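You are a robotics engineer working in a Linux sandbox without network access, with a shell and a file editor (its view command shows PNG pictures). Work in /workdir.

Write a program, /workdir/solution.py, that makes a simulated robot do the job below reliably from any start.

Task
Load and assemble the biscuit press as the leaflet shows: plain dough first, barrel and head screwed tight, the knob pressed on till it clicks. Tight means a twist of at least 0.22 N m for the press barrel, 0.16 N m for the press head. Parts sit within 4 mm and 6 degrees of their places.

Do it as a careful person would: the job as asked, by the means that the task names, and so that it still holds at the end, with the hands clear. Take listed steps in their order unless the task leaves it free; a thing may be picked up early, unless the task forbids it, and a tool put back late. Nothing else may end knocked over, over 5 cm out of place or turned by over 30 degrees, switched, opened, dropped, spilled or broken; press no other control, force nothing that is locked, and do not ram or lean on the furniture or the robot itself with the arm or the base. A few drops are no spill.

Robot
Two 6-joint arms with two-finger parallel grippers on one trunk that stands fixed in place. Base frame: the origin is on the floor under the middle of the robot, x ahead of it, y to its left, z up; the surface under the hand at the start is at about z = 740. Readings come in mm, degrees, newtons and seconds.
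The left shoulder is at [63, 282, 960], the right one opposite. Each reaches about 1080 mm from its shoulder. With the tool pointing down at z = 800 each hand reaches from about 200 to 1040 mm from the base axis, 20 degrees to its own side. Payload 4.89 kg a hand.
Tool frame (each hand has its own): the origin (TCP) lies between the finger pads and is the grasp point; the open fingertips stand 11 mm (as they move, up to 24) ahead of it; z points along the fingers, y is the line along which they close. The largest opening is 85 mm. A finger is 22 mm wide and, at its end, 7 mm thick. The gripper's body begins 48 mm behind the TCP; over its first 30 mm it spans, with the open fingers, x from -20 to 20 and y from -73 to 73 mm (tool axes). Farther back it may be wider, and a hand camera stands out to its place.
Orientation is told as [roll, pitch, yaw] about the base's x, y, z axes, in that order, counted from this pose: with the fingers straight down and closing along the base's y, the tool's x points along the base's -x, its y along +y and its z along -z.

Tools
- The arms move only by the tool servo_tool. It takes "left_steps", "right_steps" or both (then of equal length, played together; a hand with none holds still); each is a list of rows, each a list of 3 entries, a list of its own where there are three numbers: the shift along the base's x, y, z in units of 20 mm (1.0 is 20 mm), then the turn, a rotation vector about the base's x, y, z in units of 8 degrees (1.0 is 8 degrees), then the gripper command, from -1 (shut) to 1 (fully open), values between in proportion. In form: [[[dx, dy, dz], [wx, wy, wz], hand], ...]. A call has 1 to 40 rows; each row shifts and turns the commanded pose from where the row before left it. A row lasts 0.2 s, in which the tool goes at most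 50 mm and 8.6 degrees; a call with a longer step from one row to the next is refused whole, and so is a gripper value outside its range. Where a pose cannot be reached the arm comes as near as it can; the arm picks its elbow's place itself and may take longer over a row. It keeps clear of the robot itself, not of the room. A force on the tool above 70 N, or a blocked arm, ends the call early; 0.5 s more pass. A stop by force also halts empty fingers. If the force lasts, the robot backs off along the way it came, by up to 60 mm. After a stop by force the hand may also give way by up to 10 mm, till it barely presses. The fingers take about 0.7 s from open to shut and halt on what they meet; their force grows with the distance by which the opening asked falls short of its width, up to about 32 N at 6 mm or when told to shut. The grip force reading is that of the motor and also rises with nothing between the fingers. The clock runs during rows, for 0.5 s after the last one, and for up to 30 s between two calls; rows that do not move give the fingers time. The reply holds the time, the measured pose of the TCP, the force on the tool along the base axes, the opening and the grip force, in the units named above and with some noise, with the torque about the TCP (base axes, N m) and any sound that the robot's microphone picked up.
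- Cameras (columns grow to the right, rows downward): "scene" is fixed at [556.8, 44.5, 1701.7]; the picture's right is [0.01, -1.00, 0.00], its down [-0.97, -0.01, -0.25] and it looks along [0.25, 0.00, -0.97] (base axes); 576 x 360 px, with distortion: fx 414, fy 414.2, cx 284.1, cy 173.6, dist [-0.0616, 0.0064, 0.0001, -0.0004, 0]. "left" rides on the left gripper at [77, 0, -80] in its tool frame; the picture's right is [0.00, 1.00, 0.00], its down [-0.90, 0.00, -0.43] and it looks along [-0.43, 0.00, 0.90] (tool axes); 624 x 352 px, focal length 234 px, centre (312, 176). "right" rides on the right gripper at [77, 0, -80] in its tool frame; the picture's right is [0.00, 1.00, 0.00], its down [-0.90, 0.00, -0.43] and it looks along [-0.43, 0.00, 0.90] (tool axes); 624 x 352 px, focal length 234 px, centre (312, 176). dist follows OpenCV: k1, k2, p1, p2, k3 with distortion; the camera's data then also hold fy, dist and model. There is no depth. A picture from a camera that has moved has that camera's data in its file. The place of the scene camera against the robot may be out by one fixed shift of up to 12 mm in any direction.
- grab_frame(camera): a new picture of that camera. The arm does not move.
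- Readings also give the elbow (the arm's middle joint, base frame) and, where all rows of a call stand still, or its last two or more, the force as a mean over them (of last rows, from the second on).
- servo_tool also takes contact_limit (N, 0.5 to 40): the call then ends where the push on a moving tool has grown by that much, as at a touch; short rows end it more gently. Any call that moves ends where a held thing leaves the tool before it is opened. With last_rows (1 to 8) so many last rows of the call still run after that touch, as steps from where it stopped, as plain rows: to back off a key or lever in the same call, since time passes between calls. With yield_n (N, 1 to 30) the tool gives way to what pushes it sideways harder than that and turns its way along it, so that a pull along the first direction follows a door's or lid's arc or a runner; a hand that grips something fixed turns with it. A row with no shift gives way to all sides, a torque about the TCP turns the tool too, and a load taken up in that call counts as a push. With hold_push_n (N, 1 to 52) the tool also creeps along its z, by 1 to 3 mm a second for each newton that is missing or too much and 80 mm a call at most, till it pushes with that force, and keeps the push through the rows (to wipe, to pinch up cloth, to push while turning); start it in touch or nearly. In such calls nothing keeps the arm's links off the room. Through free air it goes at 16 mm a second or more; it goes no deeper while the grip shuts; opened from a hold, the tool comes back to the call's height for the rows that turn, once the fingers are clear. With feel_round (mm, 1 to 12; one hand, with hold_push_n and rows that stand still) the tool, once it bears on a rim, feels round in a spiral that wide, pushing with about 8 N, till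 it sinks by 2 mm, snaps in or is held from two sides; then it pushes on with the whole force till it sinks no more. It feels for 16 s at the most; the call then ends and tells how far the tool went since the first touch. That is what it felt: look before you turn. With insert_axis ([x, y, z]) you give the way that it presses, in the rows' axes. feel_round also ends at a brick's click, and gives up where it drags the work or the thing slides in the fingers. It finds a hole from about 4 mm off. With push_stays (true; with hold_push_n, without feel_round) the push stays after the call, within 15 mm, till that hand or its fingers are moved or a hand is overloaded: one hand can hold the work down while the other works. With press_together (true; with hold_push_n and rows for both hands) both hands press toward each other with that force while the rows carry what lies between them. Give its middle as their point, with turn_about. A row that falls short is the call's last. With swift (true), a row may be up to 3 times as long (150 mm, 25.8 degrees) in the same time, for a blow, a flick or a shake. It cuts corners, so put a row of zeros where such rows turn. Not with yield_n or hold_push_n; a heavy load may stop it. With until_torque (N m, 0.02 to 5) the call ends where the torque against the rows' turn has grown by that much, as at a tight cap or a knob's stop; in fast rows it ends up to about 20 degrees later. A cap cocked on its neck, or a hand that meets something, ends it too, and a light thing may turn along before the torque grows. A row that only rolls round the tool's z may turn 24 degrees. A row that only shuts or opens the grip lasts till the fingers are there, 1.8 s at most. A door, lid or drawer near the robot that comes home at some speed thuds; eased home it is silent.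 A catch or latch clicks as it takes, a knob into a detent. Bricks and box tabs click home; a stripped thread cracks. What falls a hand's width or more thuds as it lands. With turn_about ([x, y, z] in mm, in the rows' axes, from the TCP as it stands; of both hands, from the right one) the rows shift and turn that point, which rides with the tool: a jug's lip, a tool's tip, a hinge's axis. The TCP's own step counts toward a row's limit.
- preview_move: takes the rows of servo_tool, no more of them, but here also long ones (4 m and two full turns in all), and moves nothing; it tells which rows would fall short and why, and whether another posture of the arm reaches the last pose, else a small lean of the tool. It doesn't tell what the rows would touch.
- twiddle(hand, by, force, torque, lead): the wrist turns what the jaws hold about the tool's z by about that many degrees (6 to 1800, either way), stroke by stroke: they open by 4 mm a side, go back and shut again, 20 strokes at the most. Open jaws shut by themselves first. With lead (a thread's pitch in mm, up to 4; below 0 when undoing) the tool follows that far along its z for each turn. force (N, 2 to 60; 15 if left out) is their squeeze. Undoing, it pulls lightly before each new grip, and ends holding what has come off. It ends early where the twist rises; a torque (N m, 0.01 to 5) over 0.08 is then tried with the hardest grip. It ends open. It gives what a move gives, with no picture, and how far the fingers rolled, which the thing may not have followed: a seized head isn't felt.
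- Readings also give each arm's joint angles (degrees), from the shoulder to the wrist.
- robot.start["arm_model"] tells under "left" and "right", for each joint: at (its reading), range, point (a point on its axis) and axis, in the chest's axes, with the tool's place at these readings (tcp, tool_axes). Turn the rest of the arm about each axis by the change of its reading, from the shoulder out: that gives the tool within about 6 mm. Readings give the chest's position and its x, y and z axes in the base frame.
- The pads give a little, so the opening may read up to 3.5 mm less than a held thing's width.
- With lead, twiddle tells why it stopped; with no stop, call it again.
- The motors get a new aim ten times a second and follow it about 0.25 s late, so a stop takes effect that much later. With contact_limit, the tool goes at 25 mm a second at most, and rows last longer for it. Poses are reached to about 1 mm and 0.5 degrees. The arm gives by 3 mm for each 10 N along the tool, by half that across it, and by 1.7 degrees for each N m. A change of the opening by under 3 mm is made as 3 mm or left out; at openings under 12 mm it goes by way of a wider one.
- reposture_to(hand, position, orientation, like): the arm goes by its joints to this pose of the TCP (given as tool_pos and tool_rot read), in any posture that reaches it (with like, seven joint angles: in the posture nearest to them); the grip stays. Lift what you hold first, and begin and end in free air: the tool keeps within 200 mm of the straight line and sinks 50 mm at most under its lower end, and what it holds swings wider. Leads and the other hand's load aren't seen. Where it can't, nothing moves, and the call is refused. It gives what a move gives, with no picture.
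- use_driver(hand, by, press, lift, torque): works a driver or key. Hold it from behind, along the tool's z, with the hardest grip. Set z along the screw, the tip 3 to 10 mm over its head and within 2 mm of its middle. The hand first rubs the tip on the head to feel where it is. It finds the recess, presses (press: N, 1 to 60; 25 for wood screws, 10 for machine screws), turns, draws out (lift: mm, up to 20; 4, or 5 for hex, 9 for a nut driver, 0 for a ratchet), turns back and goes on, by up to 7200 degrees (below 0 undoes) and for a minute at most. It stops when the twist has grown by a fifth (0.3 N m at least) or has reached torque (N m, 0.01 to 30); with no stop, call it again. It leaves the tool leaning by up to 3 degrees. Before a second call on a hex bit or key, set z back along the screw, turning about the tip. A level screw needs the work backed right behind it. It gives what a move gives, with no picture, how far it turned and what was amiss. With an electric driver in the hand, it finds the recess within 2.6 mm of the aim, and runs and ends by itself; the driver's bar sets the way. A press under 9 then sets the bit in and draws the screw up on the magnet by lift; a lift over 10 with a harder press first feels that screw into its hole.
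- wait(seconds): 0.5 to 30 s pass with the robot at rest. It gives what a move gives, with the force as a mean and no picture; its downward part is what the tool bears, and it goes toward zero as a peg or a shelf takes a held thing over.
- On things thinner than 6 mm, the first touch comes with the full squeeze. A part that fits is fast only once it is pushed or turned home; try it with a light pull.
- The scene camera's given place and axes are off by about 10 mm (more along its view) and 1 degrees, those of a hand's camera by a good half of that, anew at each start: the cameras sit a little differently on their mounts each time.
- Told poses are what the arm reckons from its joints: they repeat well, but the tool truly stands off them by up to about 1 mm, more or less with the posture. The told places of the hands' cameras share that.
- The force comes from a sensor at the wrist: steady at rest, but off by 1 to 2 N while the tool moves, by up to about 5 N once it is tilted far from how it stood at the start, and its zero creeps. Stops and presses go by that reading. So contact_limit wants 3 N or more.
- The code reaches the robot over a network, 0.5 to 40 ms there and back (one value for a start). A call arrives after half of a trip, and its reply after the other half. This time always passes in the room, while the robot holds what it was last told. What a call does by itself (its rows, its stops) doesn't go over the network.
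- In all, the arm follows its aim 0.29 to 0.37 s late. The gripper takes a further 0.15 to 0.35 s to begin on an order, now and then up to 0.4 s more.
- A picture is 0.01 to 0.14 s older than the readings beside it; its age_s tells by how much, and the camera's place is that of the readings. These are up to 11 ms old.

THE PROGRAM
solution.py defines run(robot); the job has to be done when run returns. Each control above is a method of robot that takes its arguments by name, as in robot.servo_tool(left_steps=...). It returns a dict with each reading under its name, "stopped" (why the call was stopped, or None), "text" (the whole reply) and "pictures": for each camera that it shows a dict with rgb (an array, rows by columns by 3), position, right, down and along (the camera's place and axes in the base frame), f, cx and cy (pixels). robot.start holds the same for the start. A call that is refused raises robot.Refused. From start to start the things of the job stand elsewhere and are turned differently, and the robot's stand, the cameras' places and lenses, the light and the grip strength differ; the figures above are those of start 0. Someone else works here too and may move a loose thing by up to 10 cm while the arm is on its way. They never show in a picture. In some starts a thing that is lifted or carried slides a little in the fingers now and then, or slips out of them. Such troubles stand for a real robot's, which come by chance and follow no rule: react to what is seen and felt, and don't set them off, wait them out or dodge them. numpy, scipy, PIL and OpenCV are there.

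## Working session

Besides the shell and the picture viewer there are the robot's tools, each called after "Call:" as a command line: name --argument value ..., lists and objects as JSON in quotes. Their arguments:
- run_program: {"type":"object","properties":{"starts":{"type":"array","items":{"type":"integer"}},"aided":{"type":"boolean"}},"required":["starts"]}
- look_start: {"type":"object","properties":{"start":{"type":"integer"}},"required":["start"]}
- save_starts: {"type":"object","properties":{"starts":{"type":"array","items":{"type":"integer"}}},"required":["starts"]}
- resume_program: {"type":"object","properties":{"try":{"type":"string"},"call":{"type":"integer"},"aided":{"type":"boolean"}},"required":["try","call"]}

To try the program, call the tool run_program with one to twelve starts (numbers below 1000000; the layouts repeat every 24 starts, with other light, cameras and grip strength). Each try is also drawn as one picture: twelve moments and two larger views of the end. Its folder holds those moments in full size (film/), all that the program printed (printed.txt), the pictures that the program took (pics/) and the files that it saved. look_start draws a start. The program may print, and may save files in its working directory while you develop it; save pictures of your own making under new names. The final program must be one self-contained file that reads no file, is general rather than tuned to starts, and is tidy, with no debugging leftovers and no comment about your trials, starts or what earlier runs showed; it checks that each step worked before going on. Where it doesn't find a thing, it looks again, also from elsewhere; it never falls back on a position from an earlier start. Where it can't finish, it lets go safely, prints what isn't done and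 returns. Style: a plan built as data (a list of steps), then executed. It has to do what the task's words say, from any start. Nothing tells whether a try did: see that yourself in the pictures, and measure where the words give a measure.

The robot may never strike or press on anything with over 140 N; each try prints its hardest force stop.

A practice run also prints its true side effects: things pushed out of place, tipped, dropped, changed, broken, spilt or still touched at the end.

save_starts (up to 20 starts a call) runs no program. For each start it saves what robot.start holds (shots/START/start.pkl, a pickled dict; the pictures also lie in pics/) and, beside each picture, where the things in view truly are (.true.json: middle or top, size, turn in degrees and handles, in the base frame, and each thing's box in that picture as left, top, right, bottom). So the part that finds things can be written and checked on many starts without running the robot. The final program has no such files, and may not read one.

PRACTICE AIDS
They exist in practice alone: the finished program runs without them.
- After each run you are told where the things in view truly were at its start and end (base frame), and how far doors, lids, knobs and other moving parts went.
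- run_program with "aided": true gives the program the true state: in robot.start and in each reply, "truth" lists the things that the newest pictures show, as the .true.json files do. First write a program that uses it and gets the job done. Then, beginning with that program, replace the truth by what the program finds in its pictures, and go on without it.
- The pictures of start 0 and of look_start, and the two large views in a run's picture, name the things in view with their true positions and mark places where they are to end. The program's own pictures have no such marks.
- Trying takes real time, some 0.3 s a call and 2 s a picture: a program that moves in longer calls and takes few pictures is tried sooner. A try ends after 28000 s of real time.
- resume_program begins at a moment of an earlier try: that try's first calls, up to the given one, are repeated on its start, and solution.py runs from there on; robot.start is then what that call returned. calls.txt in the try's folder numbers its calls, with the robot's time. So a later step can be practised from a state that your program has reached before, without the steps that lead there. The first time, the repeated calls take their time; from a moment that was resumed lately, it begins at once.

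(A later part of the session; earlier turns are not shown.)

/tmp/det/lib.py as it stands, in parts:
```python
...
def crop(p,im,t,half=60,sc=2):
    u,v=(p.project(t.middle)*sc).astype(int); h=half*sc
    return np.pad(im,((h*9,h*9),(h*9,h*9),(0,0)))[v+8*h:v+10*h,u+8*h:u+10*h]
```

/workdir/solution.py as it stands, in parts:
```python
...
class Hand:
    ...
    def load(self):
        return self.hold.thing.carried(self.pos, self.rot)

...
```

Call:
run_program --starts '[187,168,169,170,171,172,173,174,175,176,177,178]'

```text
start 187: the program ran to its end; ended at 1175 s after 812 calls; force stops 0; side effects: none; picture: runs/103_start187/film.png
truly, at the start (base frame, mm): biscuit press foot middle [904.0, -91.0, 765.0], turned -89.0 degrees; star disc middle [895.0, 185.0, 793.0], turned -90.0 degrees; plain dough log middle [782.0, 191.0, 769.0], turned 99.0 degrees; cocoa dough log middle [968.0, 75.0, 769.0], turned -58.0 degrees; press piston middle [751.0, -317.0, 760.0], turned -109.0 degrees; press rod middle [895.0, 115.0, 813.0], turned -90.0 degrees; press barrel middle [815.0, 65.0, 802.0], turned -90.0 degrees; press head middle [722.0, -90.0, 765.0], turned -1.0 degrees; press knob middle [918.0, -232.0, 764.0], turned 5.0 degrees; door middle [250.0, 622.0, 999.0], turned to 0.0 degrees (shut 0.0, open 100.0)
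truly, at the end (base frame, mm): biscuit press foot middle [757.0, 3.0, 765.0], turned -109.0 degrees; press rod middle [757.0, 3.0, 907.0], turned -90.0 degrees; press barrel middle [757.0, 3.0, 820.0], turned 29.0 degrees; press head middle [757.0, 3.0, 874.0], turned -177.0 degrees; press knob middle [757.0, 3.0, 963.0], turned -110.0 degrees; door middle [250.0, 622.0, 999.0], turned to 0.0 degrees (shut 0.0, open 100.0)
truly, parts that move: door turns from 0 (shut) to 100 (open) degrees: 0 at the start, 0 to 0 on the way, 0 at the end
done: stand the foot within reach
done: lay the disc in the foot
done: screw the barrel on
barrel tightened with 0.42 N m
done: tighten the barrel
done: load the plain dough
done: load the cocoa dough
done: put the piston in
done: screw the head on
head tightened with 0.28 N m
done: tighten the head
done: put the rod in
done: press the knob on

start 168: the program ran to its end; ended at 1208 s after 883 calls; force stops 0; side effects: none; picture: runs/103_start168/film.png
truly, at the start (base frame, mm): biscuit press foot middle [757.0, 8.0, 765.0], turned 174.0 degrees; star disc middle [859.0, 270.0, 793.0], turned -92.0 degrees; plain dough log middle [930.0, 83.0, 769.0], turned -39.0 degrees; cocoa dough log middle [675.0, -147.0, 769.0], turned -2.0 degrees; press piston middle [922.0, -167.0, 765.0], turned -106.0 degrees; press rod middle [857.0, 200.0, 813.0], turned -92.0 degrees; press barrel middle [761.0, 142.0, 776.0], turned 52.0 degrees; press head middle [892.0, -44.0, 765.0], turned -43.0 degrees; press knob middle [846.0, -151.0, 764.0], turned -56.0 degrees; beech holder middle [858.0, 240.0, 772.0], turned -92.0 degrees; green prep board middle [813.0, 81.0, 746.0], turned -92.0 degrees
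truly, at the end (base frame, mm): biscuit press foot middle [760.0, 7.0, 765.0], turned 164.0 degrees; press piston middle [761.0, 7.0, 853.0], turned -104.0 degrees; press rod middle [760.0, 8.0, 907.0], turned -92.0 degrees; press barrel middle [760.0, 7.0, 820.0], turned -137.0 degrees; press head middle [760.0, 7.0, 874.0], turned 112.0 degrees; press knob middle [760.0, 8.0, 963.0], turned 58.0 degrees
truly, parts that move: door turns from 0 (shut) to 100 (open) degrees: 0 at the start, 0 to 0 on the way, 0 at the end
done: stand the foot within reach
done: lay the disc in the foot
done: screw the barrel on
barrel tightened with 0.30 N m
done: tighten the barrel
done: load the plain dough
done: load the cocoa dough
done: put the piston in
screw the head on: the head is no longer where it was seen
done: screw the head on
head tightened with 0.28 N m
done: tighten the head
done: put the rod in
done: press the knob on

start 169: the program ran to its end; ended at 1213 s after 849 calls; force stops 0; side effects: none; picture: runs/103_start169/film.png
truly, at the start (base frame, mm): biscuit press foot middle [890.0, -54.0, 765.0], turned 135.0 degrees; star disc middle [898.0, 172.0, 793.0], turned -91.0 degrees; plain dough log middle [963.0, 157.0, 769.0], turned 99.0 degrees; cocoa dough log middle [764.0, -30.0, 769.0], turned -63.0 degrees; press piston middle [781.0, -251.0, 765.0], turned -105.0 degrees; press rod middle [897.0, 102.0, 813.0], turned -91.0 degrees; press barrel middle [816.0, 53.0, 802.0], turned -91.0 degrees; press head middle [930.0, -313.0, 765.0], turned -80.0 degrees; press knob middle [844.0, -277.0, 764.0], turned -75.0 degrees
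truly, at the end (base frame, mm): biscuit press foot middle [758.0, -31.0, 765.0], turned 138.0 degrees; press rod middle [757.0, -31.0, 907.0], turned -92.0 degrees; press barrel middle [758.0, -31.0, 820.0], turned 50.0 degrees; press head middle [758.0, -31.0, 874.0], turned 117.0 degrees; press knob middle [757.0, -31.0, 963.0], turned 162.0 degrees; door middle [250.0, 622.0, 999.0], turned to 0.0 degrees (shut 0.0, open 100.0)
truly, parts that move: door turns from 0 (shut) to 100 (open) degrees: 0 at the start, 0 to 0 on the way, 0 at the end
done: stand the foot within reach
done: lay the disc in the foot
done: screw the barrel on
barrel tightened with 0.37 N m
done: tighten the barrel
done: load the plain dough
done: load the cocoa dough
done: put the piston in
done: screw the head on
head tightened with 0.27 N m
done: tighten the head
done: put the rod in
done: press the knob on

start 170: the program ran to its end; ended at 1085 s after 767 calls; force stops 0; side effects: none; picture: runs/103_start170/film.png
truly, at the start (base frame, mm): biscuit press foot middle [779.0, -33.0, 765.0], turned -21.0 degrees; star disc middle [854.0, 237.0, 793.0], turned -93.0 degrees; plain dough log middle [669.0, -38.0, 769.0], turned 25.0 degrees; cocoa dough log middle [673.0, -204.0, 769.0], turned -22.0 degrees; press piston middle [772.0, -137.0, 765.0], turned -19.0 degrees; press rod middle [851.0, 167.0, 813.0], turned -93.0 degrees; press barrel middle [768.0, 121.0, 802.0], turned -93.0 degrees; press head middle [907.0, 3.0, 765.0], turned -141.0 degrees; press knob middle [811.0, -246.0, 764.0], turned 17.0 degrees; beech holder middle [853.0, 207.0, 772.0], turned -93.0 degrees; green prep board middle [805.0, 49.0, 746.0], turned -93.0 degrees
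truly, at the end (base frame, mm): biscuit press foot middle [777.0, 1.0, 765.0], turned -33.0 degrees; press piston middle [777.0, 1.0, 853.0], turned -35.0 degrees; press rod middle [778.0, 1.0, 907.0], turned -94.0 degrees; press barrel middle [777.0, 1.0, 820.0], turned 36.0 degrees; press head middle [777.0, 1.0, 874.0], turned 55.0 degrees; press knob middle [778.0, 1.0, 963.0], turned 131.0 degrees; door lever middle [489.0, 672.0, 1021.0], turned to -0.0 degrees (shut 0.0, open 40.0)
truly, parts that move: door lever turns from 0 (shut) to 40 (open) degrees: -0 at the start, -0 to -0 on the way, -0 at the end
done: stand the foot within reach
done: lay the disc in the foot
done: screw the barrel on
barrel tightened with 0.34 N m
done: tighten the barrel
done: load the plain dough
done: load the cocoa dough
done: put the piston in
done: screw the head on
head tightened with 0.24 N m
done: tighten the head
done: put the rod in
done: press the knob on

start 171: the program ran to its end; ended at 1214 s after 879 calls; force stops 0; side effects: none; picture: runs/103_start171/film.png
truly, at the start (base frame, mm): biscuit press foot middle [844.0, -47.0, 765.0], turned -91.0 degrees; star disc middle [887.0, 182.0, 793.0], turned -91.0 degrees; plain dough log middle [965.0, -69.0, 769.0], turned -92.0 degrees; cocoa dough log middle [726.0, 6.0, 769.0], turned -122.0 degrees; press piston middle [753.0, -92.0, 765.0], turned 93.0 degrees; press rod middle [886.0, 112.0, 813.0], turned -91.0 degrees; press barrel middle [805.0, 63.0, 802.0], turned -91.0 degrees; press head middle [974.0, 7.0, 765.0], turned -55.0 degrees; press knob middle [910.0, -285.0, 764.0], turned -25.0 degrees
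truly, at the end (base frame, mm): biscuit press foot middle [747.0, 4.0, 765.0], turned -87.0 degrees; press rod middle [747.0, 4.0, 907.0], turned -90.0 degrees; press barrel middle [747.0, 4.0, 820.0], turned 52.0 degrees; press head middle [747.0, 4.0, 874.0], turned 145.0 degrees; press knob middle [747.0, 4.0, 963.0], turned -141.0 degrees; door middle [250.0, 622.0, 999.0], turned to 0.0 degrees (shut 0.0, open 100.0)
truly, parts that move: door turns from 0 (shut) to 100 (open) degrees: 0 at the start, 0 to 0 on the way, 0 at the end
done: stand the foot within reach
done: lay the disc in the foot
done: screw the barrel on
barrel tightened with 0.33 N m
done: tighten the barrel
done: load the plain dough
done: load the cocoa dough
done: put the piston in
done: screw the head on
head tightened with 0.27 N m
done: tighten the head
done: put the rod in
done: press the knob on

start 172: the program ran to its end; ended at 1451 s after 1040 calls; force stops 0; side effects: none; picture: runs/103_start172/film.png
truly, at the start (base frame, mm): biscuit press foot middle [858.0, 40.0, 765.0], turned 114.0 degrees; star disc middle [837.0, 240.0, 793.0], turned -90.0 degrees; plain dough log middle [700.0, 133.0, 769.0], turned -90.0 degrees; cocoa dough log middle [687.0, -245.0, 769.0], turned 135.0 degrees; press piston middle [918.0, -127.0, 765.0], turned 54.0 degrees; press rod middle [837.0, 170.0, 813.0], turned -90.0 degrees; press barrel middle [751.0, 58.0, 776.0], turned -27.0 degrees; press head middle [702.0, -74.0, 765.0], turned 85.0 degrees; press knob middle [763.0, -269.0, 758.0], turned 176.0 degrees; beech holder middle [837.0, 210.0, 772.0], turned -90.0 degrees; door lever middle [489.0, 672.0, 1021.0], turned to -0.0 degrees (shut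 0.0, open 40.0); green prep board middle [797.0, 50.0, 746.0], turned -90.0 degrees
truly, at the end (base frame, mm): biscuit press foot middle [760.0, 35.0, 765.0], turned 73.0 degrees; press piston middle [760.0, 35.0, 853.0], turned 58.0 degrees; press rod middle [760.0, 35.0, 907.0], turned -89.0 degrees; press barrel middle [760.0, 35.0, 820.0], turned -141.0 degrees; press head middle [760.0, 35.0, 874.0], turned -78.0 degrees; press knob middle [760.0, 35.0, 963.0], turned -55.0 degrees; door lever middle [489.0, 672.0, 1021.0], turned to -0.0 degrees (shut 0.0, open 40.0)
truly, parts that move: door lever turns from 0 (shut) to 40 (open) degrees: -0 at the start, -0 to -0 on the way, -0 at the end; door turns from 0 (shut) to 100 (open) degrees: 0 at the start, 0 to 0 on the way, 0 at the end
done: stand the foot within reach
done: lay the disc in the foot
screw the barrel on: the barrel takes no thread
done: screw the barrel on
barrel tightened with 0.40 N m
done: tighten the barrel
done: load the plain dough
done: load the cocoa dough
done: put the piston in
done: screw the head on
head tightened with 0.27 N m
done: tighten the head
done: put the rod in
done: press the knob on

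start 173: the program ran to its end; ended at 1404 s after 946 calls; force stops 0; side effects: none; picture: runs/103_start173/film.png
truly, at the start (base frame, mm): biscuit press foot middle [804.0, -121.0, 765.0], turned 120.0 degrees; star disc middle [865.0, 157.0, 793.0], turned -92.0 degrees; plain dough log middle [741.0, 183.0, 769.0], turned 105.0 degrees; cocoa dough log middle [927.0, -281.0, 769.0], turned 159.0 degrees; press piston middle [926.0, -174.0, 765.0], turned 51.0 degrees; press rod middle [862.0, 87.0, 813.0], turned -92.0 degrees; press barrel middle [774.0, 17.0, 776.0], turned -2.0 degrees; press head middle [695.0, -212.0, 765.0], turned 178.0 degrees; press knob middle [857.0, -264.0, 764.0], turned 146.0 degrees
truly, at the end (base frame, mm): biscuit press foot middle [718.0, -90.0, 765.0], turned 119.0 degrees; press piston middle [718.0, -90.0, 853.0], turned 47.0 degrees; press rod middle [718.0, -89.0, 907.0], turned -92.0 degrees; press barrel middle [718.0, -90.0, 820.0], turned 92.0 degrees; press head middle [718.0, -90.0, 874.0], turned 11.0 degrees; press knob middle [718.0, -89.0, 963.0], turned -101.0 degrees
truly, parts that move: door lever turns from 0 (shut) to 40 (open) degrees: -0 at the start, -0 to -0 on the way, -0 at the end; door turns from 0 (shut) to 100 (open) degrees: 0 at the start, 0 to 0 on the way, 0 at the end
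done: stand the foot within reach
done: lay the disc in the foot
screw the barrel on: the barrel is not between the fingers
done: screw the barrel on
barrel tightened with 0.40 N m
done: tighten the barrel
done: load the plain dough
done: load the cocoa dough
done: put the piston in
done: screw the head on
head tightened with 0.27 N m
done: tighten the head
done: put the rod in
done: press the knob on

start 174: the program ran to its end; ended at 1564 s after 1140 calls; force stops 0; side effects: none; picture: runs/103_start174/film.png
truly, at the start (base frame, mm): biscuit press foot middle [873.0, 53.0, 765.0], turned -109.0 degrees; star disc middle [845.0, 235.0, 793.0], turned -90.0 degrees; plain dough log middle [849.0, 334.0, 769.0], turned -84.0 degrees; cocoa dough log middle [686.0, -16.0, 769.0], turned -53.0 degrees; press piston middle [722.0, -105.0, 765.0], turned 106.0 degrees; press rod middle [845.0, 165.0, 813.0], turned -90.0 degrees; press barrel middle [777.0, -5.0, 777.0], turned 17.0 degrees; press head middle [673.0, 152.0, 765.0], turned 124.0 degrees; press knob middle [868.0, -241.0, 764.0], turned 149.0 degrees; beech holder middle [845.0, 205.0, 772.0], turned -90.0 degrees; green prep board middle [805.0, 45.0, 746.0], turned -90.0 degrees; door lever middle [489.0, 672.0, 1021.0], turned to -0.0 degrees (shut 0.0, open 40.0)
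truly, at the end (base frame, mm): biscuit press foot middle [781.0, 4.0, 765.0], turned -112.0 degrees; press piston middle [781.0, 5.0, 853.0], turned 112.0 degrees; press rod middle [781.0, 5.0, 907.0], turned -91.0 degrees; press barrel middle [781.0, 4.0, 820.0], turned -97.0 degrees; press head middle [781.0, 4.0, 874.0], turned -82.0 degrees; press knob middle [781.0, 5.0, 963.0], turned -97.0 degrees; door lever middle [489.0, 672.0, 1021.0], turned to -0.0 degrees (shut 0.0, open 40.0)
truly, parts that move: door lever turns from 0 (shut) to 40 (open) degrees: -0 at the start, -0 to -0 on the way, -0 at the end; door turns from 0 (shut) to 100 (open) degrees: 0 at the start, 0 to 0 on the way, 0 at the end
stand the foot within reach: the foot is not between the fingers
done: stand the foot within reach
done: lay the disc in the foot
screw the barrel on: the barrel takes no thread
done: screw the barrel on
barrel tightened with 0.33 N m
done: tighten the barrel
done: load the plain dough
done: load the cocoa dough
done: put the piston in
done: screw the head on
head tightened with 0.29 N m
done: tighten the head
done: put the rod in
done: press the knob on

start 175: the program ran to its end; ended at 1029 s after 741 calls; force stops 0; side effects: none; picture: runs/103_start175/film.png
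truly, at the start (base frame, mm): biscuit press foot middle [868.0, 98.0, 765.0], turned 103.0 degrees; star disc middle [848.0, 348.0, 793.0], turned -89.0 degrees; plain dough log middle [751.0, 384.0, 769.0], turned 31.0 degrees; cocoa dough log middle [690.0, -31.0, 769.0], turned -4.0 degrees; press piston middle [676.0, 102.0, 765.0], turned -158.0 degrees; press rod middle [849.0, 278.0, 813.0], turned -89.0 degrees; press barrel middle [770.0, 227.0, 802.0], turned -89.0 degrees; press head middle [677.0, 191.0, 765.0], turned 58.0 degrees; press knob middle [850.0, -87.0, 764.0], turned -45.0 degrees; beech holder middle [849.0, 318.0, 772.0], turned -89.0 degrees; green prep board middle [811.0, 158.0, 746.0], turned -89.0 degrees
truly, at the end (base frame, mm): biscuit press foot middle [775.0, 7.0, 765.0], turned 90.0 degrees; press piston middle [775.0, 6.0, 853.0], turned -151.0 degrees; press rod middle [775.0, 7.0, 907.0], turned -89.0 degrees; press barrel middle [775.0, 7.0, 820.0], turned 38.0 degrees; press head middle [775.0, 7.0, 874.0], turned -148.0 degrees; press knob middle [775.0, 7.0, 963.0], turned 70.0 degrees; door lever middle [489.0, 772.0, 1021.0], turned to -0.0 degrees (shut 0.0, open 40.0)
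truly, parts that move: door turns from 0 (shut) to 100 (open) degrees: 0 at the start, 0 to 0 on the way, 0 at the end; door lever turns from 0 (shut) to 40 (open) degrees: -0 at the start, -0 to -0 on the way, -0 at the end
done: stand the foot within reach
done: lay the disc in the foot
done: screw the barrel on
barrel tightened with 0.46 N m
done: tighten the barrel
done: load the plain dough
done: load the cocoa dough
done: put the piston in
done: screw the head on
head tightened with 0.27 N m
done: tighten the head
done: put the rod in
done: press the knob on

start 176: the program ran to its end; ended at 1152 s after 836 calls; force stops 0; side effects: none; picture: runs/103_start176/film.png
truly, at the start (base frame, mm): biscuit press foot middle [857.0, 36.0, 765.0], turned -93.0 degrees; star disc middle [908.0, 264.0, 793.0], turned -93.0 degrees; plain dough log middle [772.0, 338.0, 769.0], turned 166.0 degrees; cocoa dough log middle [816.0, -140.0, 769.0], turned -23.0 degrees; press piston middle [738.0, -198.0, 765.0], turned 46.0 degrees; press rod middle [905.0, 194.0, 813.0], turned -93.0 degrees; press barrel middle [820.0, 131.0, 776.0], turned 97.0 degrees; press head middle [763.0, 30.0, 765.0], turned -99.0 degrees; press knob middle [913.0, -174.0, 764.0], turned 29.0 degrees; door lever middle [539.0, 672.0, 1021.0], turned to -0.0 degrees (shut 0.0, open 40.0); beech holder middle [907.0, 234.0, 772.0], turned -93.0 degrees; green prep board middle [859.0, 76.0, 746.0], turned -93.0 degrees
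truly, at the end (base frame, mm): biscuit press foot middle [770.0, 2.0, 765.0], turned -117.0 degrees; press piston middle [770.0, 3.0, 853.0], turned 43.0 degrees; press rod middle [770.0, 2.0, 907.0], turned -88.0 degrees; press barrel middle [770.0, 2.0, 820.0], turned -94.0 degrees; press head middle [770.0, 2.0, 874.0], turned 52.0 degrees; press knob middle [770.0, 2.0, 963.0], turned 149.0 degrees; door lever middle [539.0, 672.0, 1021.0], turned to -0.0 degrees (shut 0.0, open 40.0); door middle [250.0, 672.0, 999.0], turned to 0.0 degrees (shut 0.0, open 100.0)
truly, parts that move: door lever turns from 0 (shut) to 40 (open) degrees: -0 at the start, -0 to -0 on the way, -0 at the end; door turns from 0 (shut) to 100 (open) degrees: 0 at the start, 0 to 0 on the way, 0 at the end
done: stand the foot within reach
done: lay the disc in the foot
done: screw the barrel on
barrel tightened with 0.37 N m
done: tighten the barrel
done: load the plain dough
done: load the cocoa dough
done: put the piston in
done: screw the head on
head tightened with 0.29 N m
done: tighten the head
done: put the rod in
done: press the knob on

start 177: the program ran to its end; ended at 1203 s after 902 calls; force stops 0; side effects: none; picture: runs/103_start177/film.png
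truly, at the start (base frame, mm): biscuit press foot middle [870.0, -45.0, 765.0], turned -69.0 degrees; star disc middle [834.0, 229.0, 793.0], turned -89.0 degrees; plain dough log middle [679.0, 137.0, 769.0], turned -9.0 degrees; cocoa dough log middle [695.0, 41.0, 769.0], turned -171.0 degrees; press piston middle [709.0, -95.0, 765.0], turned 4.0 degrees; press rod middle [835.0, 159.0, 813.0], turned -89.0 degrees; press barrel middle [756.0, 107.0, 802.0], turned -89.0 degrees; press head middle [935.0, 150.0, 765.0], turned -135.0 degrees; press knob middle [826.0, -318.0, 752.0], turned -152.0 degrees
truly, at the end (base frame, mm): biscuit press foot middle [774.0, -4.0, 765.0], turned -80.0 degrees; press piston middle [774.0, -4.0, 853.0], turned 4.0 degrees; press rod middle [773.0, -4.0, 907.0], turned -89.0 degrees; press barrel middle [774.0, -4.0, 820.0], turned 40.0 degrees; press head middle [774.0, -4.0, 874.0], turned 20.0 degrees; press knob middle [773.0, -4.0, 963.0], turned -136.0 degrees
truly, parts that move: door turns from 0 (shut) to 100 (open) degrees: 0 at the start, 0 to 0 on the way, 0 at the end
done: stand the foot within reach
done: lay the disc in the foot
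done: screw the barrel on
barrel tightened with 0.39 N m
done: tighten the barrel
done: load the plain dough
done: load the cocoa dough
done: put the piston in
done: screw the head on
head tightened with 0.28 N m
done: tighten the head
done: put the rod in
done: press the knob on

start 178: the program ran to its end; ended at 1459 s after 959 calls; force stops 0; side effects: none; picture: runs/103_start178/film.png
truly, at the start (base frame, mm): biscuit press foot middle [861.0, 6.0, 765.0], turned 106.0 degrees; star disc middle [846.0, 224.0, 793.0], turned -90.0 degrees; plain dough log middle [690.0, -93.0, 769.0], turned -15.0 degrees; cocoa dough log middle [710.0, 30.0, 769.0], turned 179.0 degrees; press piston middle [758.0, -149.0, 765.0], turned 167.0 degrees; press rod middle [846.0, 154.0, 813.0], turned -90.0 degrees; press barrel middle [766.0, 105.0, 802.0], turned -90.0 degrees; press head middle [936.0, -195.0, 765.0], turned -87.0 degrees; press knob middle [864.0, -202.0, 764.0], turned 1.0 degrees
truly, at the end (base frame, mm): biscuit press foot middle [780.0, -17.0, 765.0], turned 78.0 degrees; press piston middle [780.0, -17.0, 853.0], turned 164.0 degrees; press rod middle [780.0, -16.0, 907.0], turned 57.0 degrees; press barrel middle [780.0, -17.0, 820.0], turned 20.0 degrees; press head middle [780.0, -17.0, 874.0], turned 123.0 degrees; press knob middle [780.0, -17.0, 963.0], turned 116.0 degrees; door lever middle [489.0, 672.0, 1021.0], turned to -0.0 degrees (shut 0.0, open 40.0)
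truly, parts that move: door lever turns from 0 (shut) to 40 (open) degrees: -0 at the start, -0 to -0 on the way, -0 at the end; door turns from 0 (shut) to 100 (open) degrees: 0 at the start, 0 to 0 on the way, 0 at the end
done: stand the foot within reach
done: lay the disc in the foot
done: screw the barrel on
barrel tightened with 0.43 N m
done: tighten the barrel
done: load the plain dough
done: load the cocoa dough
done: put the piston in
screw the head on: the head is not between the fingers
done: screw the head on
head tightened with 0.29 N m
done: tighten the head
put the rod in: the rod is not between the fingers
put the rod in: the rod is not between the fingers
done: put the rod in
done: press the knob on
```

View /workdir/runs/103_start178/film.png

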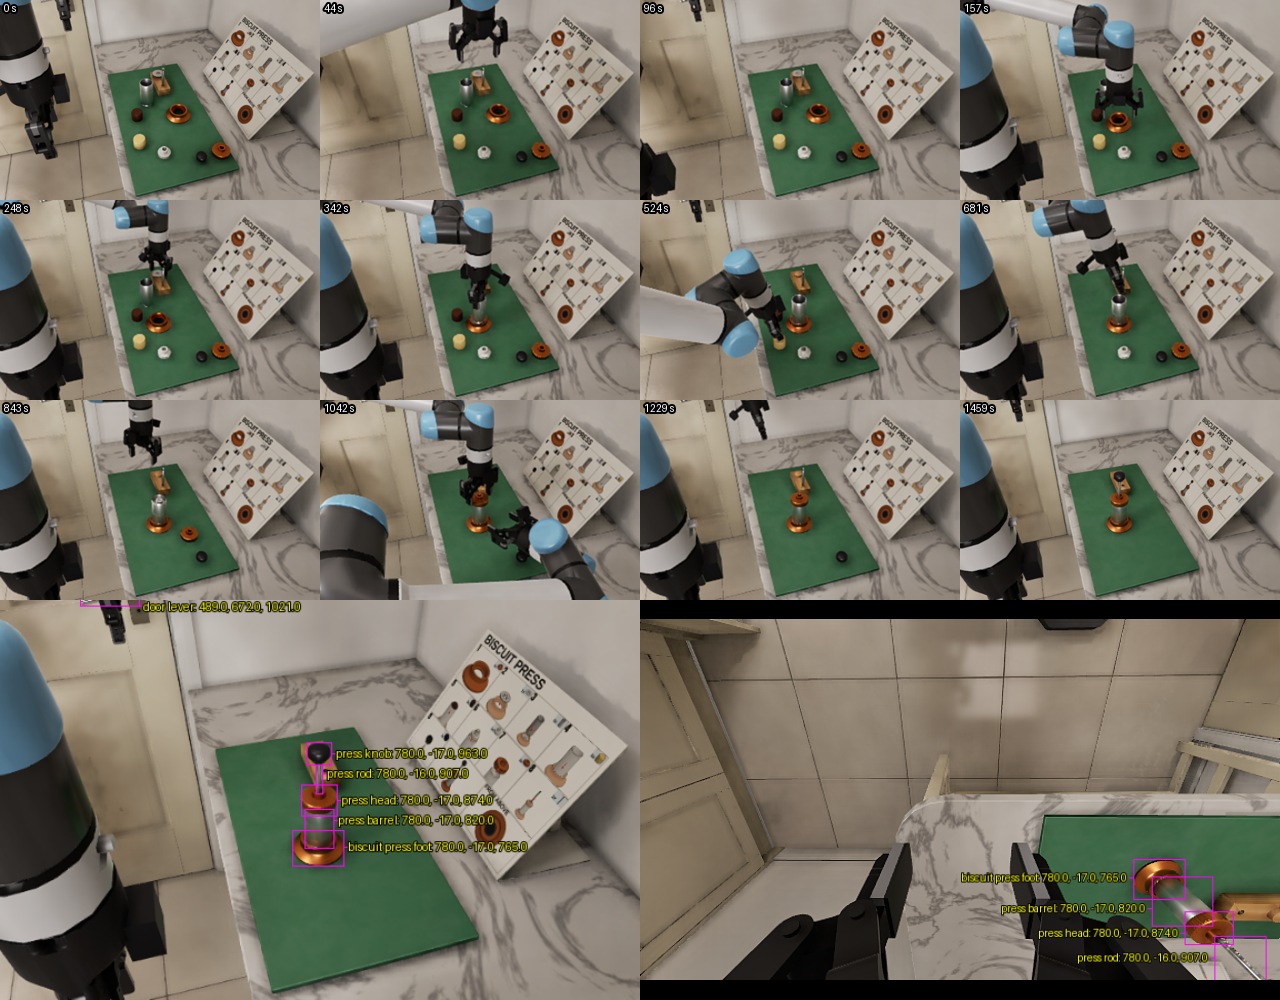

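```bash
cd /workdir; cmp solution.py runs/103_start178/solution.py && echo same; cat > /tmp/inside.py <<'EOF'
import json,glob,re,sys,numpy as np
from PIL import Image,ImageDraw
END={187:(757,3),168:(760,7),169:(758,-31),170:(777,1),171:(747,4),172:(760,35),173:(718,-90),174:(781,4),175:(775,7),176:(770,2),177:(774,-4),178:(780,-17)}
sheet=Image.new('RGB',(12*110,4*110+14),'white'); D=ImageDraw.Draw(sheet)
for c,(s,(x,y)) in enumerate(END.items()):
    D.text((c*110+40,1),str(s),fill='black'); r=0
    for f in sorted(glob.glob(f'/workdir/runs/103_start{s}/pics/*.json')):
        if 'scene' in f: continue
        j=json.load(open(f)); p=np.array(j['position'])
        if np.hypot(p[0]-x,p[1]-y)<22 and 990<p[2]<1025 and r<4:
            v=np.array([x,y,870.])-p; a=v@j['along']; u,w=j['cx']+j['f']*(v@j['right'])/a,j['cy']+j['f']*(v@j['down'])/a
            sheet.paste(Image.open(f[:-4]+'png').crop((int(u-55),int(w-55),int(u+55),int(w+55))),(c*110,14+r*110)); r+=1
sheet.save('/workdir/inside_103.png')
EOF
python /tmp/inside.py
```

```text
same
```

View /workdir/inside_103.png

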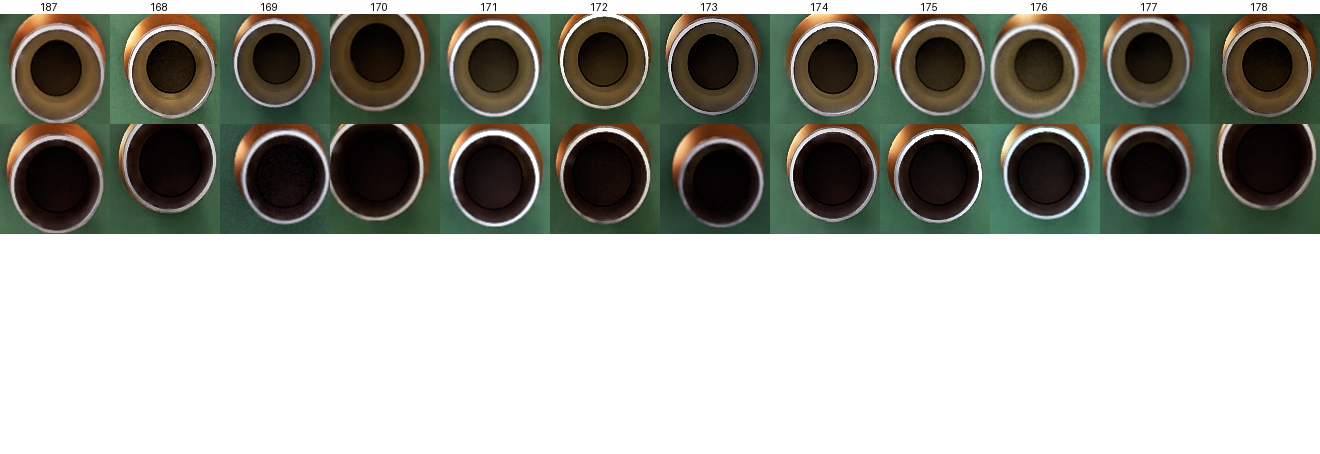

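Call:
run_program --starts '[203,204,205,206,207,208,209,210,212,213,214,215]'

```text
start 203: the program ran to its end; ended at 1452 s after 1016 calls; force stops 0; side effects: none; picture: runs/104_start203/film.png
truly, at the start (base frame, mm): biscuit press foot middle [805.0, 55.0, 765.0], turned -90.0 degrees; star disc middle [845.0, 285.0, 793.0], turned -90.0 degrees; plain dough log middle [723.0, 278.0, 769.0], turned -93.0 degrees; cocoa dough log middle [709.0, -67.0, 769.0], turned 107.0 degrees; press piston middle [926.0, 9.0, 765.0], turned -31.0 degrees; press rod middle [845.0, 215.0, 813.0], turned -90.0 degrees; press barrel middle [845.0, 145.0, 776.0], turned 82.0 degrees; press head middle [692.0, 38.0, 765.0], turned -46.0 degrees; press knob middle [869.0, -110.0, 764.0], turned 8.0 degrees; beech holder middle [845.0, 255.0, 772.0], turned -90.0 degrees; green prep board middle [805.0, 95.0, 746.0], turned -90.0 degrees
truly, at the end (base frame, mm): biscuit press foot middle [780.0, 7.0, 765.0], turned -105.0 degrees; press piston middle [780.0, 7.0, 853.0], turned -31.0 degrees; press rod middle [780.0, 7.0, 907.0], turned -89.0 degrees; press barrel middle [780.0, 7.0, 820.0], turned -73.0 degrees; press head middle [780.0, 7.0, 874.0], turned 88.0 degrees; press knob middle [780.0, 7.0, 963.0], turned 123.0 degrees; door lever middle [489.0, 722.0, 1021.0], turned to -0.0 degrees (shut 0.0, open 40.0)
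truly, parts that move: door lever turns from 0 (shut) to 40 (open) degrees: -0 at the start, -0 to -0 on the way, -0 at the end; door turns from 0 (shut) to 100 (open) degrees: 0 at the start, 0 to 0 on the way, 0 at the end
done: stand the foot within reach
done: lay the disc in the foot
screw the barrel on: the barrel takes no thread
done: screw the barrel on
barrel tightened with 0.42 N m
done: tighten the barrel
done: load the plain dough
done: load the cocoa dough
done: put the piston in
done: screw the head on
head tightened with 0.28 N m
done: tighten the head
done: put the rod in
done: press the knob on

start 204: the program ran to its end; ended at 1244 s after 871 calls; force stops 0; side effects: none; picture: runs/104_start204/film.png
truly, at the start (base frame, mm): biscuit press foot middle [853.0, 38.0, 765.0], turned -92.0 degrees; star disc middle [901.0, 267.0, 793.0], turned -92.0 degrees; plain dough log middle [970.0, 71.0, 769.0], turned -71.0 degrees; cocoa dough log middle [772.0, -76.0, 769.0], turned -132.0 degrees; press piston middle [729.0, -156.0, 765.0], turned -141.0 degrees; press rod middle [898.0, 197.0, 813.0], turned -92.0 degrees; press barrel middle [817.0, 150.0, 802.0], turned -92.0 degrees; press head middle [727.0, 61.0, 765.0], turned -88.0 degrees; press knob middle [908.0, -244.0, 752.0], turned -98.0 degrees; beech holder middle [900.0, 237.0, 772.0], turned -92.0 degrees; green prep board middle [854.0, 78.0, 746.0], turned -92.0 degrees
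truly, at the end (base frame, mm): biscuit press foot middle [757.0, 28.0, 765.0], turned -108.0 degrees; press piston middle [757.0, 28.0, 853.0], turned -144.0 degrees; press rod middle [756.0, 29.0, 907.0], turned -91.0 degrees; press barrel middle [757.0, 28.0, 820.0], turned 32.0 degrees; press head middle [757.0, 28.0, 874.0], turned 65.0 degrees; press knob middle [756.0, 29.0, 963.0], turned -51.0 degrees; door lever middle [539.0, 722.0, 1021.0], turned to -0.0 degrees (shut 0.0, open 40.0); door middle [250.0, 722.0, 999.0], turned to 0.0 degrees (shut 0.0, open 100.0)
truly, parts that move: door lever turns from 0 (shut) to 40 (open) degrees: -0 at the start, -0 to -0 on the way, -0 at the end; door turns from 0 (shut) to 100 (open) degrees: 0 at the start, 0 to 0 on the way, 0 at the end
done: stand the foot within reach
done: lay the disc in the foot
done: screw the barrel on
barrel tightened with 0.40 N m
done: tighten the barrel
done: load the plain dough
done: load the cocoa dough
done: put the piston in
done: screw the head on
head tightened with 0.27 N m
done: tighten the head
done: put the rod in
done: press the knob on

start 205: the program ran to its end; ended at 1138 s after 792 calls; force stops 0; side effects: none; picture: runs/104_start205/film.png
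truly, at the start (base frame, mm): biscuit press foot middle [865.0, 72.0, 765.0], turned -99.0 degrees; star disc middle [879.0, 311.0, 793.0], turned -91.0 degrees; plain dough log middle [701.0, 310.0, 769.0], turned -153.0 degrees; cocoa dough log middle [768.0, -148.0, 769.0], turned -119.0 degrees; press piston middle [705.0, 85.0, 765.0], turned -128.0 degrees; press rod middle [878.0, 241.0, 813.0], turned -91.0 degrees; press barrel middle [797.0, 193.0, 802.0], turned -91.0 degrees; press head middle [930.0, -154.0, 765.0], turned 114.0 degrees; press knob middle [845.0, -80.0, 764.0], turned -178.0 degrees
truly, at the end (base frame, mm): biscuit press foot middle [770.0, -1.0, 765.0], turned -135.0 degrees; press piston middle [770.0, -1.0, 853.0], turned -128.0 degrees; press rod middle [770.0, -1.0, 907.0], turned -76.0 degrees; press barrel middle [770.0, -1.0, 820.0], turned 12.0 degrees; press head middle [770.0, -1.0, 874.0], turned -46.0 degrees; press knob middle [770.0, -1.0, 963.0], turned -63.0 degrees
truly, parts that move: door turns from 0 (shut) to 100 (open) degrees: 0 at the start, 0 to 0 on the way, 0 at the end
done: stand the foot within reach
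done: lay the disc in the foot
done: screw the barrel on
barrel tightened with 0.36 N m
done: tighten the barrel
done: load the plain dough
done: load the cocoa dough
done: put the piston in
done: screw the head on
head tightened with 0.27 N m
done: tighten the head
done: put the rod in
done: press the knob on

start 206: the program ran to its end; ended at 1109 s after 799 calls; force stops 0; side effects: none; picture: runs/104_start206/film.png
truly, at the start (base frame, mm): biscuit press foot middle [843.0, 39.0, 765.0], turned 40.0 degrees; star disc middle [840.0, 270.0, 793.0], turned -89.0 degrees; plain dough log middle [686.0, 238.0, 769.0], turned 89.0 degrees; cocoa dough log middle [670.0, -147.0, 769.0], turned 65.0 degrees; press piston middle [896.0, -193.0, 765.0], turned 92.0 degrees; press rod middle [841.0, 201.0, 813.0], turned -89.0 degrees; press barrel middle [762.0, 149.0, 802.0], turned -89.0 degrees; press head middle [670.0, 78.0, 765.0], turned 168.0 degrees; press knob middle [865.0, -121.0, 764.0], turned -118.0 degrees; beech holder middle [841.0, 240.0, 772.0], turned -89.0 degrees; green prep board middle [803.0, 80.0, 746.0], turned -89.0 degrees
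truly, at the end (base frame, mm): biscuit press foot middle [766.0, 2.0, 765.0], turned 29.0 degrees; press piston middle [766.0, 2.0, 853.0], turned 98.0 degrees; press rod middle [766.0, 3.0, 907.0], turned -90.0 degrees; press barrel middle [766.0, 2.0, 820.0], turned 39.0 degrees; press head middle [766.0, 2.0, 874.0], turned -37.0 degrees; press knob middle [766.0, 3.0, 963.0], turned -4.0 degrees; door lever middle [489.0, 722.0, 1021.0], turned to -0.0 degrees (shut 0.0, open 40.0)
truly, parts that move: door lever turns from 0 (shut) to 40 (open) degrees: -0 at the start, -0 to -0 on the way, -0 at the end; door turns from 0 (shut) to 100 (open) degrees: 0 at the start, 0 to 0 on the way, 0 at the end
done: stand the foot within reach
done: lay the disc in the foot
done: screw the barrel on
barrel tightened with 0.38 N m
done: tighten the barrel
done: load the plain dough
done: load the cocoa dough
done: put the piston in
done: screw the head on
head tightened with 0.27 N m
done: tighten the head
done: put the rod in
done: press the knob on

start 207: the program ran to its end; ended at 1521 s after 1032 calls; force stops 0; side effects: none; picture: runs/104_start207/film.png
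truly, at the start (base frame, mm): biscuit press foot middle [860.0, -77.0, 765.0], turned -87.0 degrees; star disc middle [889.0, 155.0, 793.0], turned -87.0 degrees; plain dough log middle [811.0, 242.0, 769.0], turned 59.0 degrees; cocoa dough log middle [941.0, -35.0, 769.0], turned -8.0 degrees; press piston middle [770.0, -207.0, 765.0], turned 9.0 degrees; press rod middle [892.0, 85.0, 813.0], turned -87.0 degrees; press barrel middle [819.0, 16.0, 776.0], turned 28.0 degrees; press head middle [746.0, -110.0, 765.0], turned -172.0 degrees; press knob middle [871.0, -269.0, 764.0], turned 29.0 degrees
truly, at the end (base frame, mm): biscuit press foot middle [758.0, 15.0, 765.0], turned -90.0 degrees; press rod middle [758.0, 15.0, 907.0], turned -87.0 degrees; press barrel middle [758.0, 15.0, 820.0], turned -74.0 degrees; press head middle [758.0, 15.0, 874.0], turned 21.0 degrees; press knob middle [758.0, 15.0, 963.0], turned -116.0 degrees; door middle [250.0, 622.0, 999.0], turned to 0.0 degrees (shut 0.0, open 100.0)
truly, parts that move: door turns from 0 (shut) to 100 (open) degrees: 0 at the start, 0 to 0 on the way, 0 at the end; door lever turns from 0 (shut) to 40 (open) degrees: -0 at the start, -0 to -0 on the way, -0 at the end
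done: stand the foot within reach
done: lay the disc in the foot
screw the barrel on: the barrel takes no thread
done: screw the barrel on
barrel tightened with 0.34 N m
done: tighten the barrel
done: load the plain dough
done: load the cocoa dough
done: put the piston in
done: screw the head on
head tightened with 0.28 N m
done: tighten the head
done: put the rod in
done: press the knob on

start 208: the program ran to its end; ended at 1386 s after 967 calls; force stops 0; side effects: none; picture: runs/104_start208/film.png
truly, at the start (base frame, mm): biscuit press foot middle [833.0, 12.0, 765.0], turned 94.0 degrees; star disc middle [832.0, 237.0, 793.0], turned -90.0 degrees; plain dough log middle [681.0, -32.0, 769.0], turned 32.0 degrees; cocoa dough log middle [885.0, -299.0, 759.0], turned -160.0 degrees; press piston middle [757.0, -266.0, 760.0], turned -120.0 degrees; press rod middle [832.0, 167.0, 813.0], turned -90.0 degrees; press barrel middle [752.0, 117.0, 802.0], turned -90.0 degrees; press head middle [915.0, 110.0, 765.0], turned 12.0 degrees; press knob middle [858.0, -199.0, 764.0], turned -145.0 degrees; beech holder middle [832.0, 207.0, 772.0], turned -90.0 degrees; green prep board middle [791.0, 47.0, 746.0], turned -90.0 degrees; door lever middle [489.0, 672.0, 1021.0], turned to -0.0 degrees (shut 0.0, open 40.0)
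truly, at the end (base frame, mm): biscuit press foot middle [778.0, -4.0, 765.0], turned 76.0 degrees; press piston middle [778.0, -4.0, 853.0], turned -116.0 degrees; press rod middle [778.0, -3.0, 907.0], turned -91.0 degrees; press barrel middle [778.0, -4.0, 820.0], turned 31.0 degrees; press head middle [778.0, -4.0, 874.0], turned 126.0 degrees; press knob middle [777.0, -2.0, 963.0], turned -30.0 degrees; door lever middle [489.0, 672.0, 1021.0], turned to -0.0 degrees (shut 0.0, open 40.0)
truly, parts that move: door lever turns from 0 (shut) to 40 (open) degrees: -0 at the start, -0 to -0 on the way, -0 at the end; door turns from 0 (shut) to 100 (open) degrees: 0 at the start, 0 to 0 on the way, 0 at the end
done: stand the foot within reach
done: lay the disc in the foot
done: screw the barrel on
barrel tightened with 0.38 N m
done: tighten the barrel
done: load the plain dough
done: load the cocoa dough
done: put the piston in
screw the head on: the head is not between the fingers
done: screw the head on
head tightened with 0.26 N m
done: tighten the head
done: put the rod in
done: press the knob on

start 209: the program ran to its end; ended at 1560 s after 1059 calls; force stops 0; side effects: none; picture: runs/104_start209/film.png
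truly, at the start (base frame, mm): biscuit press foot middle [871.0, -3.0, 765.0], turned 1.0 degrees; star disc middle [868.0, 176.0, 793.0], turned -94.0 degrees; plain dough log middle [868.0, 267.0, 769.0], turned 6.0 degrees; cocoa dough log middle [741.0, -276.0, 769.0], turned 51.0 degrees; press piston middle [765.0, -97.0, 765.0], turned 33.0 degrees; press rod middle [863.0, 106.0, 813.0], turned -94.0 degrees; press barrel middle [770.0, 16.0, 776.0], turned 84.0 degrees; press head middle [887.0, -202.0, 765.0], turned 158.0 degrees; press knob middle [856.0, -279.0, 764.0], turned -64.0 degrees; door lever middle [489.0, 622.0, 1021.0], turned to -0.0 degrees (shut 0.0, open 40.0); beech holder middle [866.0, 146.0, 772.0], turned -94.0 degrees
truly, at the end (base frame, mm): biscuit press foot middle [719.0, 6.0, 765.0], turned -7.0 degrees; press rod middle [719.0, 6.0, 907.0], turned -94.0 degrees; press barrel middle [719.0, 6.0, 820.0], turned -50.0 degrees; press head middle [719.0, 6.0, 874.0], turned -7.0 degrees; press knob middle [719.0, 6.0, 963.0], turned -177.0 degrees; door lever middle [489.0, 622.0, 1021.0], turned to -0.0 degrees (shut 0.0, open 40.0)
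truly, parts that move: door lever turns from 0 (shut) to 40 (open) degrees: -0 at the start, -0 to -0 on the way, -0 at the end; door turns from 0 (shut) to 100 (open) degrees: 0 at the start, 0 to 0 on the way, 0 at the end
done: stand the foot within reach
done: lay the disc in the foot
screw the barrel on: the barrel takes no thread
done: screw the barrel on
barrel tightened with 0.33 N m
done: tighten the barrel
done: load the plain dough
done: load the cocoa dough
done: put the piston in
done: screw the head on
head tightened with 0.28 N m
done: tighten the head
done: put the rod in
done: press the knob on

start 210: the program ran to its end; ended at 1108 s after 772 calls; force stops 0; side effects: none; picture: runs/104_start210/film.png
truly, at the start (base frame, mm): biscuit press foot middle [867.0, 66.0, 765.0], turned 171.0 degrees; star disc middle [867.0, 275.0, 793.0], turned -93.0 degrees; plain dough log middle [689.0, 199.0, 769.0], turned 94.0 degrees; cocoa dough log middle [683.0, 54.0, 769.0], turned 54.0 degrees; press piston middle [895.0, -154.0, 765.0], turned -164.0 degrees; press rod middle [863.0, 205.0, 813.0], turned -93.0 degrees; press barrel middle [781.0, 159.0, 802.0], turned -93.0 degrees; press head middle [726.0, -37.0, 765.0], turned 67.0 degrees; press knob middle [835.0, -174.0, 764.0], turned -93.0 degrees; beech holder middle [865.0, 245.0, 772.0], turned -93.0 degrees; green prep board middle [818.0, 88.0, 746.0], turned -93.0 degrees
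truly, at the end (base frame, mm): biscuit press foot middle [775.0, 2.0, 765.0], turned 165.0 degrees; press piston middle [775.0, 2.0, 853.0], turned -155.0 degrees; press rod middle [775.0, 2.0, 907.0], turned -93.0 degrees; press barrel middle [775.0, 2.0, 820.0], turned 40.0 degrees; press head middle [775.0, 2.0, 874.0], turned -87.0 degrees; press knob middle [775.0, 2.0, 963.0], turned 23.0 degrees
truly, parts that move: door turns from 0 (shut) to 100 (open) degrees: 0 at the start, 0 to 0 on the way, 0 at the end
done: stand the foot within reach
done: lay the disc in the foot
done: screw the barrel on
barrel tightened with 0.40 N m
done: tighten the barrel
done: load the plain dough
done: load the cocoa dough
done: put the piston in
done: screw the head on
head tightened with 0.28 N m
done: tighten the head
done: put the rod in
done: press the knob on

start 212: the program ran to its end; ended at 1750 s after 1351 calls; force stops 0; side effects: none; picture: runs/104_start212/film.png
truly, at the start (base frame, mm): biscuit press foot middle [817.0, -41.0, 765.0], turned -4.0 degrees; star disc middle [887.0, 207.0, 793.0], turned -89.0 degrees; plain dough log middle [810.0, 251.0, 769.0], turned -127.0 degrees; cocoa dough log middle [737.0, -300.0, 764.0], turned -55.0 degrees; press piston middle [977.0, -111.0, 765.0], turned -82.0 degrees; press rod middle [888.0, 137.0, 813.0], turned -89.0 degrees; press barrel middle [851.0, 67.0, 776.0], turned 78.0 degrees; press head middle [729.0, 69.0, 765.0], turned -46.0 degrees; press knob middle [862.0, -311.0, 758.0], turned -5.0 degrees; door lever middle [539.0, 622.0, 1021.0], turned to -0.0 degrees (shut 0.0, open 40.0)
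truly, at the end (base frame, mm): biscuit press foot middle [754.0, -36.0, 765.0], turned -19.0 degrees; press piston middle [754.0, -35.0, 853.0], turned -75.0 degrees; press rod middle [754.0, -36.0, 907.0], turned -87.0 degrees; press barrel middle [754.0, -36.0, 820.0], turned 14.0 degrees; press head middle [754.0, -36.0, 874.0], turned 110.0 degrees; press knob middle [753.0, -36.0, 963.0], turned -120.0 degrees; door lever middle [539.0, 622.0, 1021.0], turned to -0.0 degrees (shut 0.0, open 40.0); door middle [250.0, 622.0, 999.0], turned to 0.0 degrees (shut 0.0, open 100.0)
truly, parts that move: door lever turns from 0 (shut) to 40 (open) degrees: -0 at the start, -0 to -0 on the way, -0 at the end; door turns from 0 (shut) to 100 (open) degrees: 0 at the start, 0 to 0 on the way, 0 at the end
done: stand the foot within reach
done: lay the disc in the foot
screw the barrel on: the barrel takes no thread
done: screw the barrel on
barrel tightened with 0.38 N m
done: tighten the barrel
done: load the plain dough
done: load the cocoa dough
done: put the piston in
done: screw the head on
head tightened with 0.28 N m
done: tighten the head
done: put the rod in
done: press the knob on

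start 213: the program ran to its end; ended at 1727 s after 1149 calls; force stops 0; side effects: none; picture: runs/104_start213/film.png
truly, at the start (base frame, mm): biscuit press foot middle [878.0, -30.0, 765.0], turned -109.0 degrees; star disc middle [846.0, 186.0, 793.0], turned -90.0 degrees; plain dough log middle [758.0, 264.0, 769.0], turned -24.0 degrees; cocoa dough log middle [683.0, 23.0, 769.0], turned -51.0 degrees; press piston middle [799.0, -198.0, 765.0], turned 51.0 degrees; press rod middle [847.0, 116.0, 813.0], turned -90.0 degrees; press barrel middle [778.0, -55.0, 777.0], turned -4.0 degrees; press head middle [928.0, -212.0, 765.0], turned -52.0 degrees; press knob middle [851.0, -298.0, 764.0], turned 96.0 degrees; beech holder middle [846.0, 156.0, 772.0], turned -90.0 degrees; green prep board middle [807.0, -4.0, 746.0], turned -90.0 degrees
truly, at the end (base frame, mm): biscuit press foot middle [711.0, 102.0, 765.0], turned -89.0 degrees; press rod middle [711.0, 102.0, 907.0], turned -88.0 degrees; press barrel middle [711.0, 102.0, 820.0], turned -130.0 degrees; press head middle [711.0, 102.0, 874.0], turned 124.0 degrees; press knob middle [711.0, 102.0, 963.0], turned -9.0 degrees
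truly, parts that move: door turns from 0 (shut) to 100 (open) degrees: 0 at the start, 0 to 0 on the way, 0 at the end
done: stand the foot within reach
done: lay the disc in the foot
done: screw the barrel on
tighten the barrel: the steadying hand has not got the press
barrel tightened with 0.32 N m
done: tighten the barrel
done: load the plain dough
done: load the cocoa dough
put the piston in: the piston is not between the fingers
done: put the piston in
screw the head on: the head is not between the fingers
done: screw the head on
head tightened with 0.25 N m
done: tighten the head
put the rod in: the rod is not between the fingers
done: put the rod in
done: press the knob on

start 214: the program ran to its end; ended at 1098 s after 786 calls; force stops 0; side effects: none; picture: runs/104_start214/film.png
truly, at the start (base frame, mm): biscuit press foot middle [814.0, 87.0, 765.0], turned -90.0 degrees; star disc middle [855.0, 317.0, 793.0], turned -90.0 degrees; plain dough log middle [957.0, 293.0, 769.0], turned -93.0 degrees; cocoa dough log middle [940.0, 111.0, 769.0], turned 139.0 degrees; press piston middle [736.0, -67.0, 765.0], turned -150.0 degrees; press rod middle [855.0, 247.0, 813.0], turned -90.0 degrees; press barrel middle [775.0, 198.0, 802.0], turned -90.0 degrees; press head middle [693.0, 16.0, 765.0], turned -116.0 degrees; press knob middle [823.0, -192.0, 752.0], turned 69.0 degrees
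truly, at the end (base frame, mm): biscuit press foot middle [788.0, 5.0, 765.0], turned -112.0 degrees; press piston middle [787.0, 5.0, 853.0], turned -143.0 degrees; press rod middle [787.0, 6.0, 907.0], turned -90.0 degrees; press barrel middle [788.0, 5.0, 820.0], turned 27.0 degrees; press head middle [788.0, 5.0, 874.0], turned 50.0 degrees; press knob middle [787.0, 6.0, 963.0], turned 95.0 degrees; door lever middle [489.0, 772.0, 1021.0], turned to -0.0 degrees (shut 0.0, open 40.0)
truly, parts that move: door lever turns from 0 (shut) to 40 (open) degrees: -0 at the start, -0 to -0 on the way, -0 at the end; door turns from 0 (shut) to 100 (open) degrees: 0 at the start, 0 to 0 on the way, 0 at the end
done: stand the foot within reach
done: lay the disc in the foot
done: screw the barrel on
barrel tightened with 0.37 N m
done: tighten the barrel
done: load the plain dough
done: load the cocoa dough
done: put the piston in
done: screw the head on
head tightened with 0.29 N m
done: tighten the head
done: put the rod in
done: press the knob on

start 215: the program ran to its end; ended at 1491 s after 1053 calls; force stops 0; side effects: none; picture: runs/104_start215/film.png
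truly, at the start (base frame, mm): biscuit press foot middle [806.0, 62.0, 765.0], turned -14.0 degrees; star disc middle [853.0, 329.0, 793.0], turned -88.0 degrees; plain dough log middle [726.0, 274.0, 769.0], turned -115.0 degrees; cocoa dough log middle [684.0, 167.0, 769.0], turned -105.0 degrees; press piston middle [688.0, -48.0, 765.0], turned 67.0 degrees; press rod middle [855.0, 259.0, 813.0], turned -88.0 degrees; press barrel middle [844.0, 184.0, 776.0], turned 92.0 degrees; press head middle [947.0, -117.0, 765.0], turned -121.0 degrees; press knob middle [815.0, -79.0, 764.0], turned 63.0 degrees; beech holder middle [854.0, 299.0, 772.0], turned -88.0 degrees; green prep board middle [819.0, 138.0, 746.0], turned -88.0 degrees
truly, at the end (base frame, mm): biscuit press foot middle [747.0, 44.0, 765.0], turned -19.0 degrees; press piston middle [747.0, 44.0, 853.0], turned 81.0 degrees; press rod middle [746.0, 44.0, 907.0], turned -88.0 degrees; press barrel middle [747.0, 44.0, 820.0], turned -63.0 degrees; press head middle [747.0, 44.0, 874.0], turned 78.0 degrees; press knob middle [746.0, 45.0, 963.0], turned 133.0 degrees
truly, parts that move: door turns from 0 (shut) to 100 (open) degrees: 0 at the start, 0 to 0 on the way, 0 at the end
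done: stand the foot within reach
done: lay the disc in the foot
screw the barrel on: the barrel takes no thread
done: screw the barrel on
barrel tightened with 0.35 N m
done: tighten the barrel
done: load the plain dough
done: load the cocoa dough
done: put the piston in
done: screw the head on
head tightened with 0.29 N m
done: tighten the head
done: put the rod in
done: press the knob on
```

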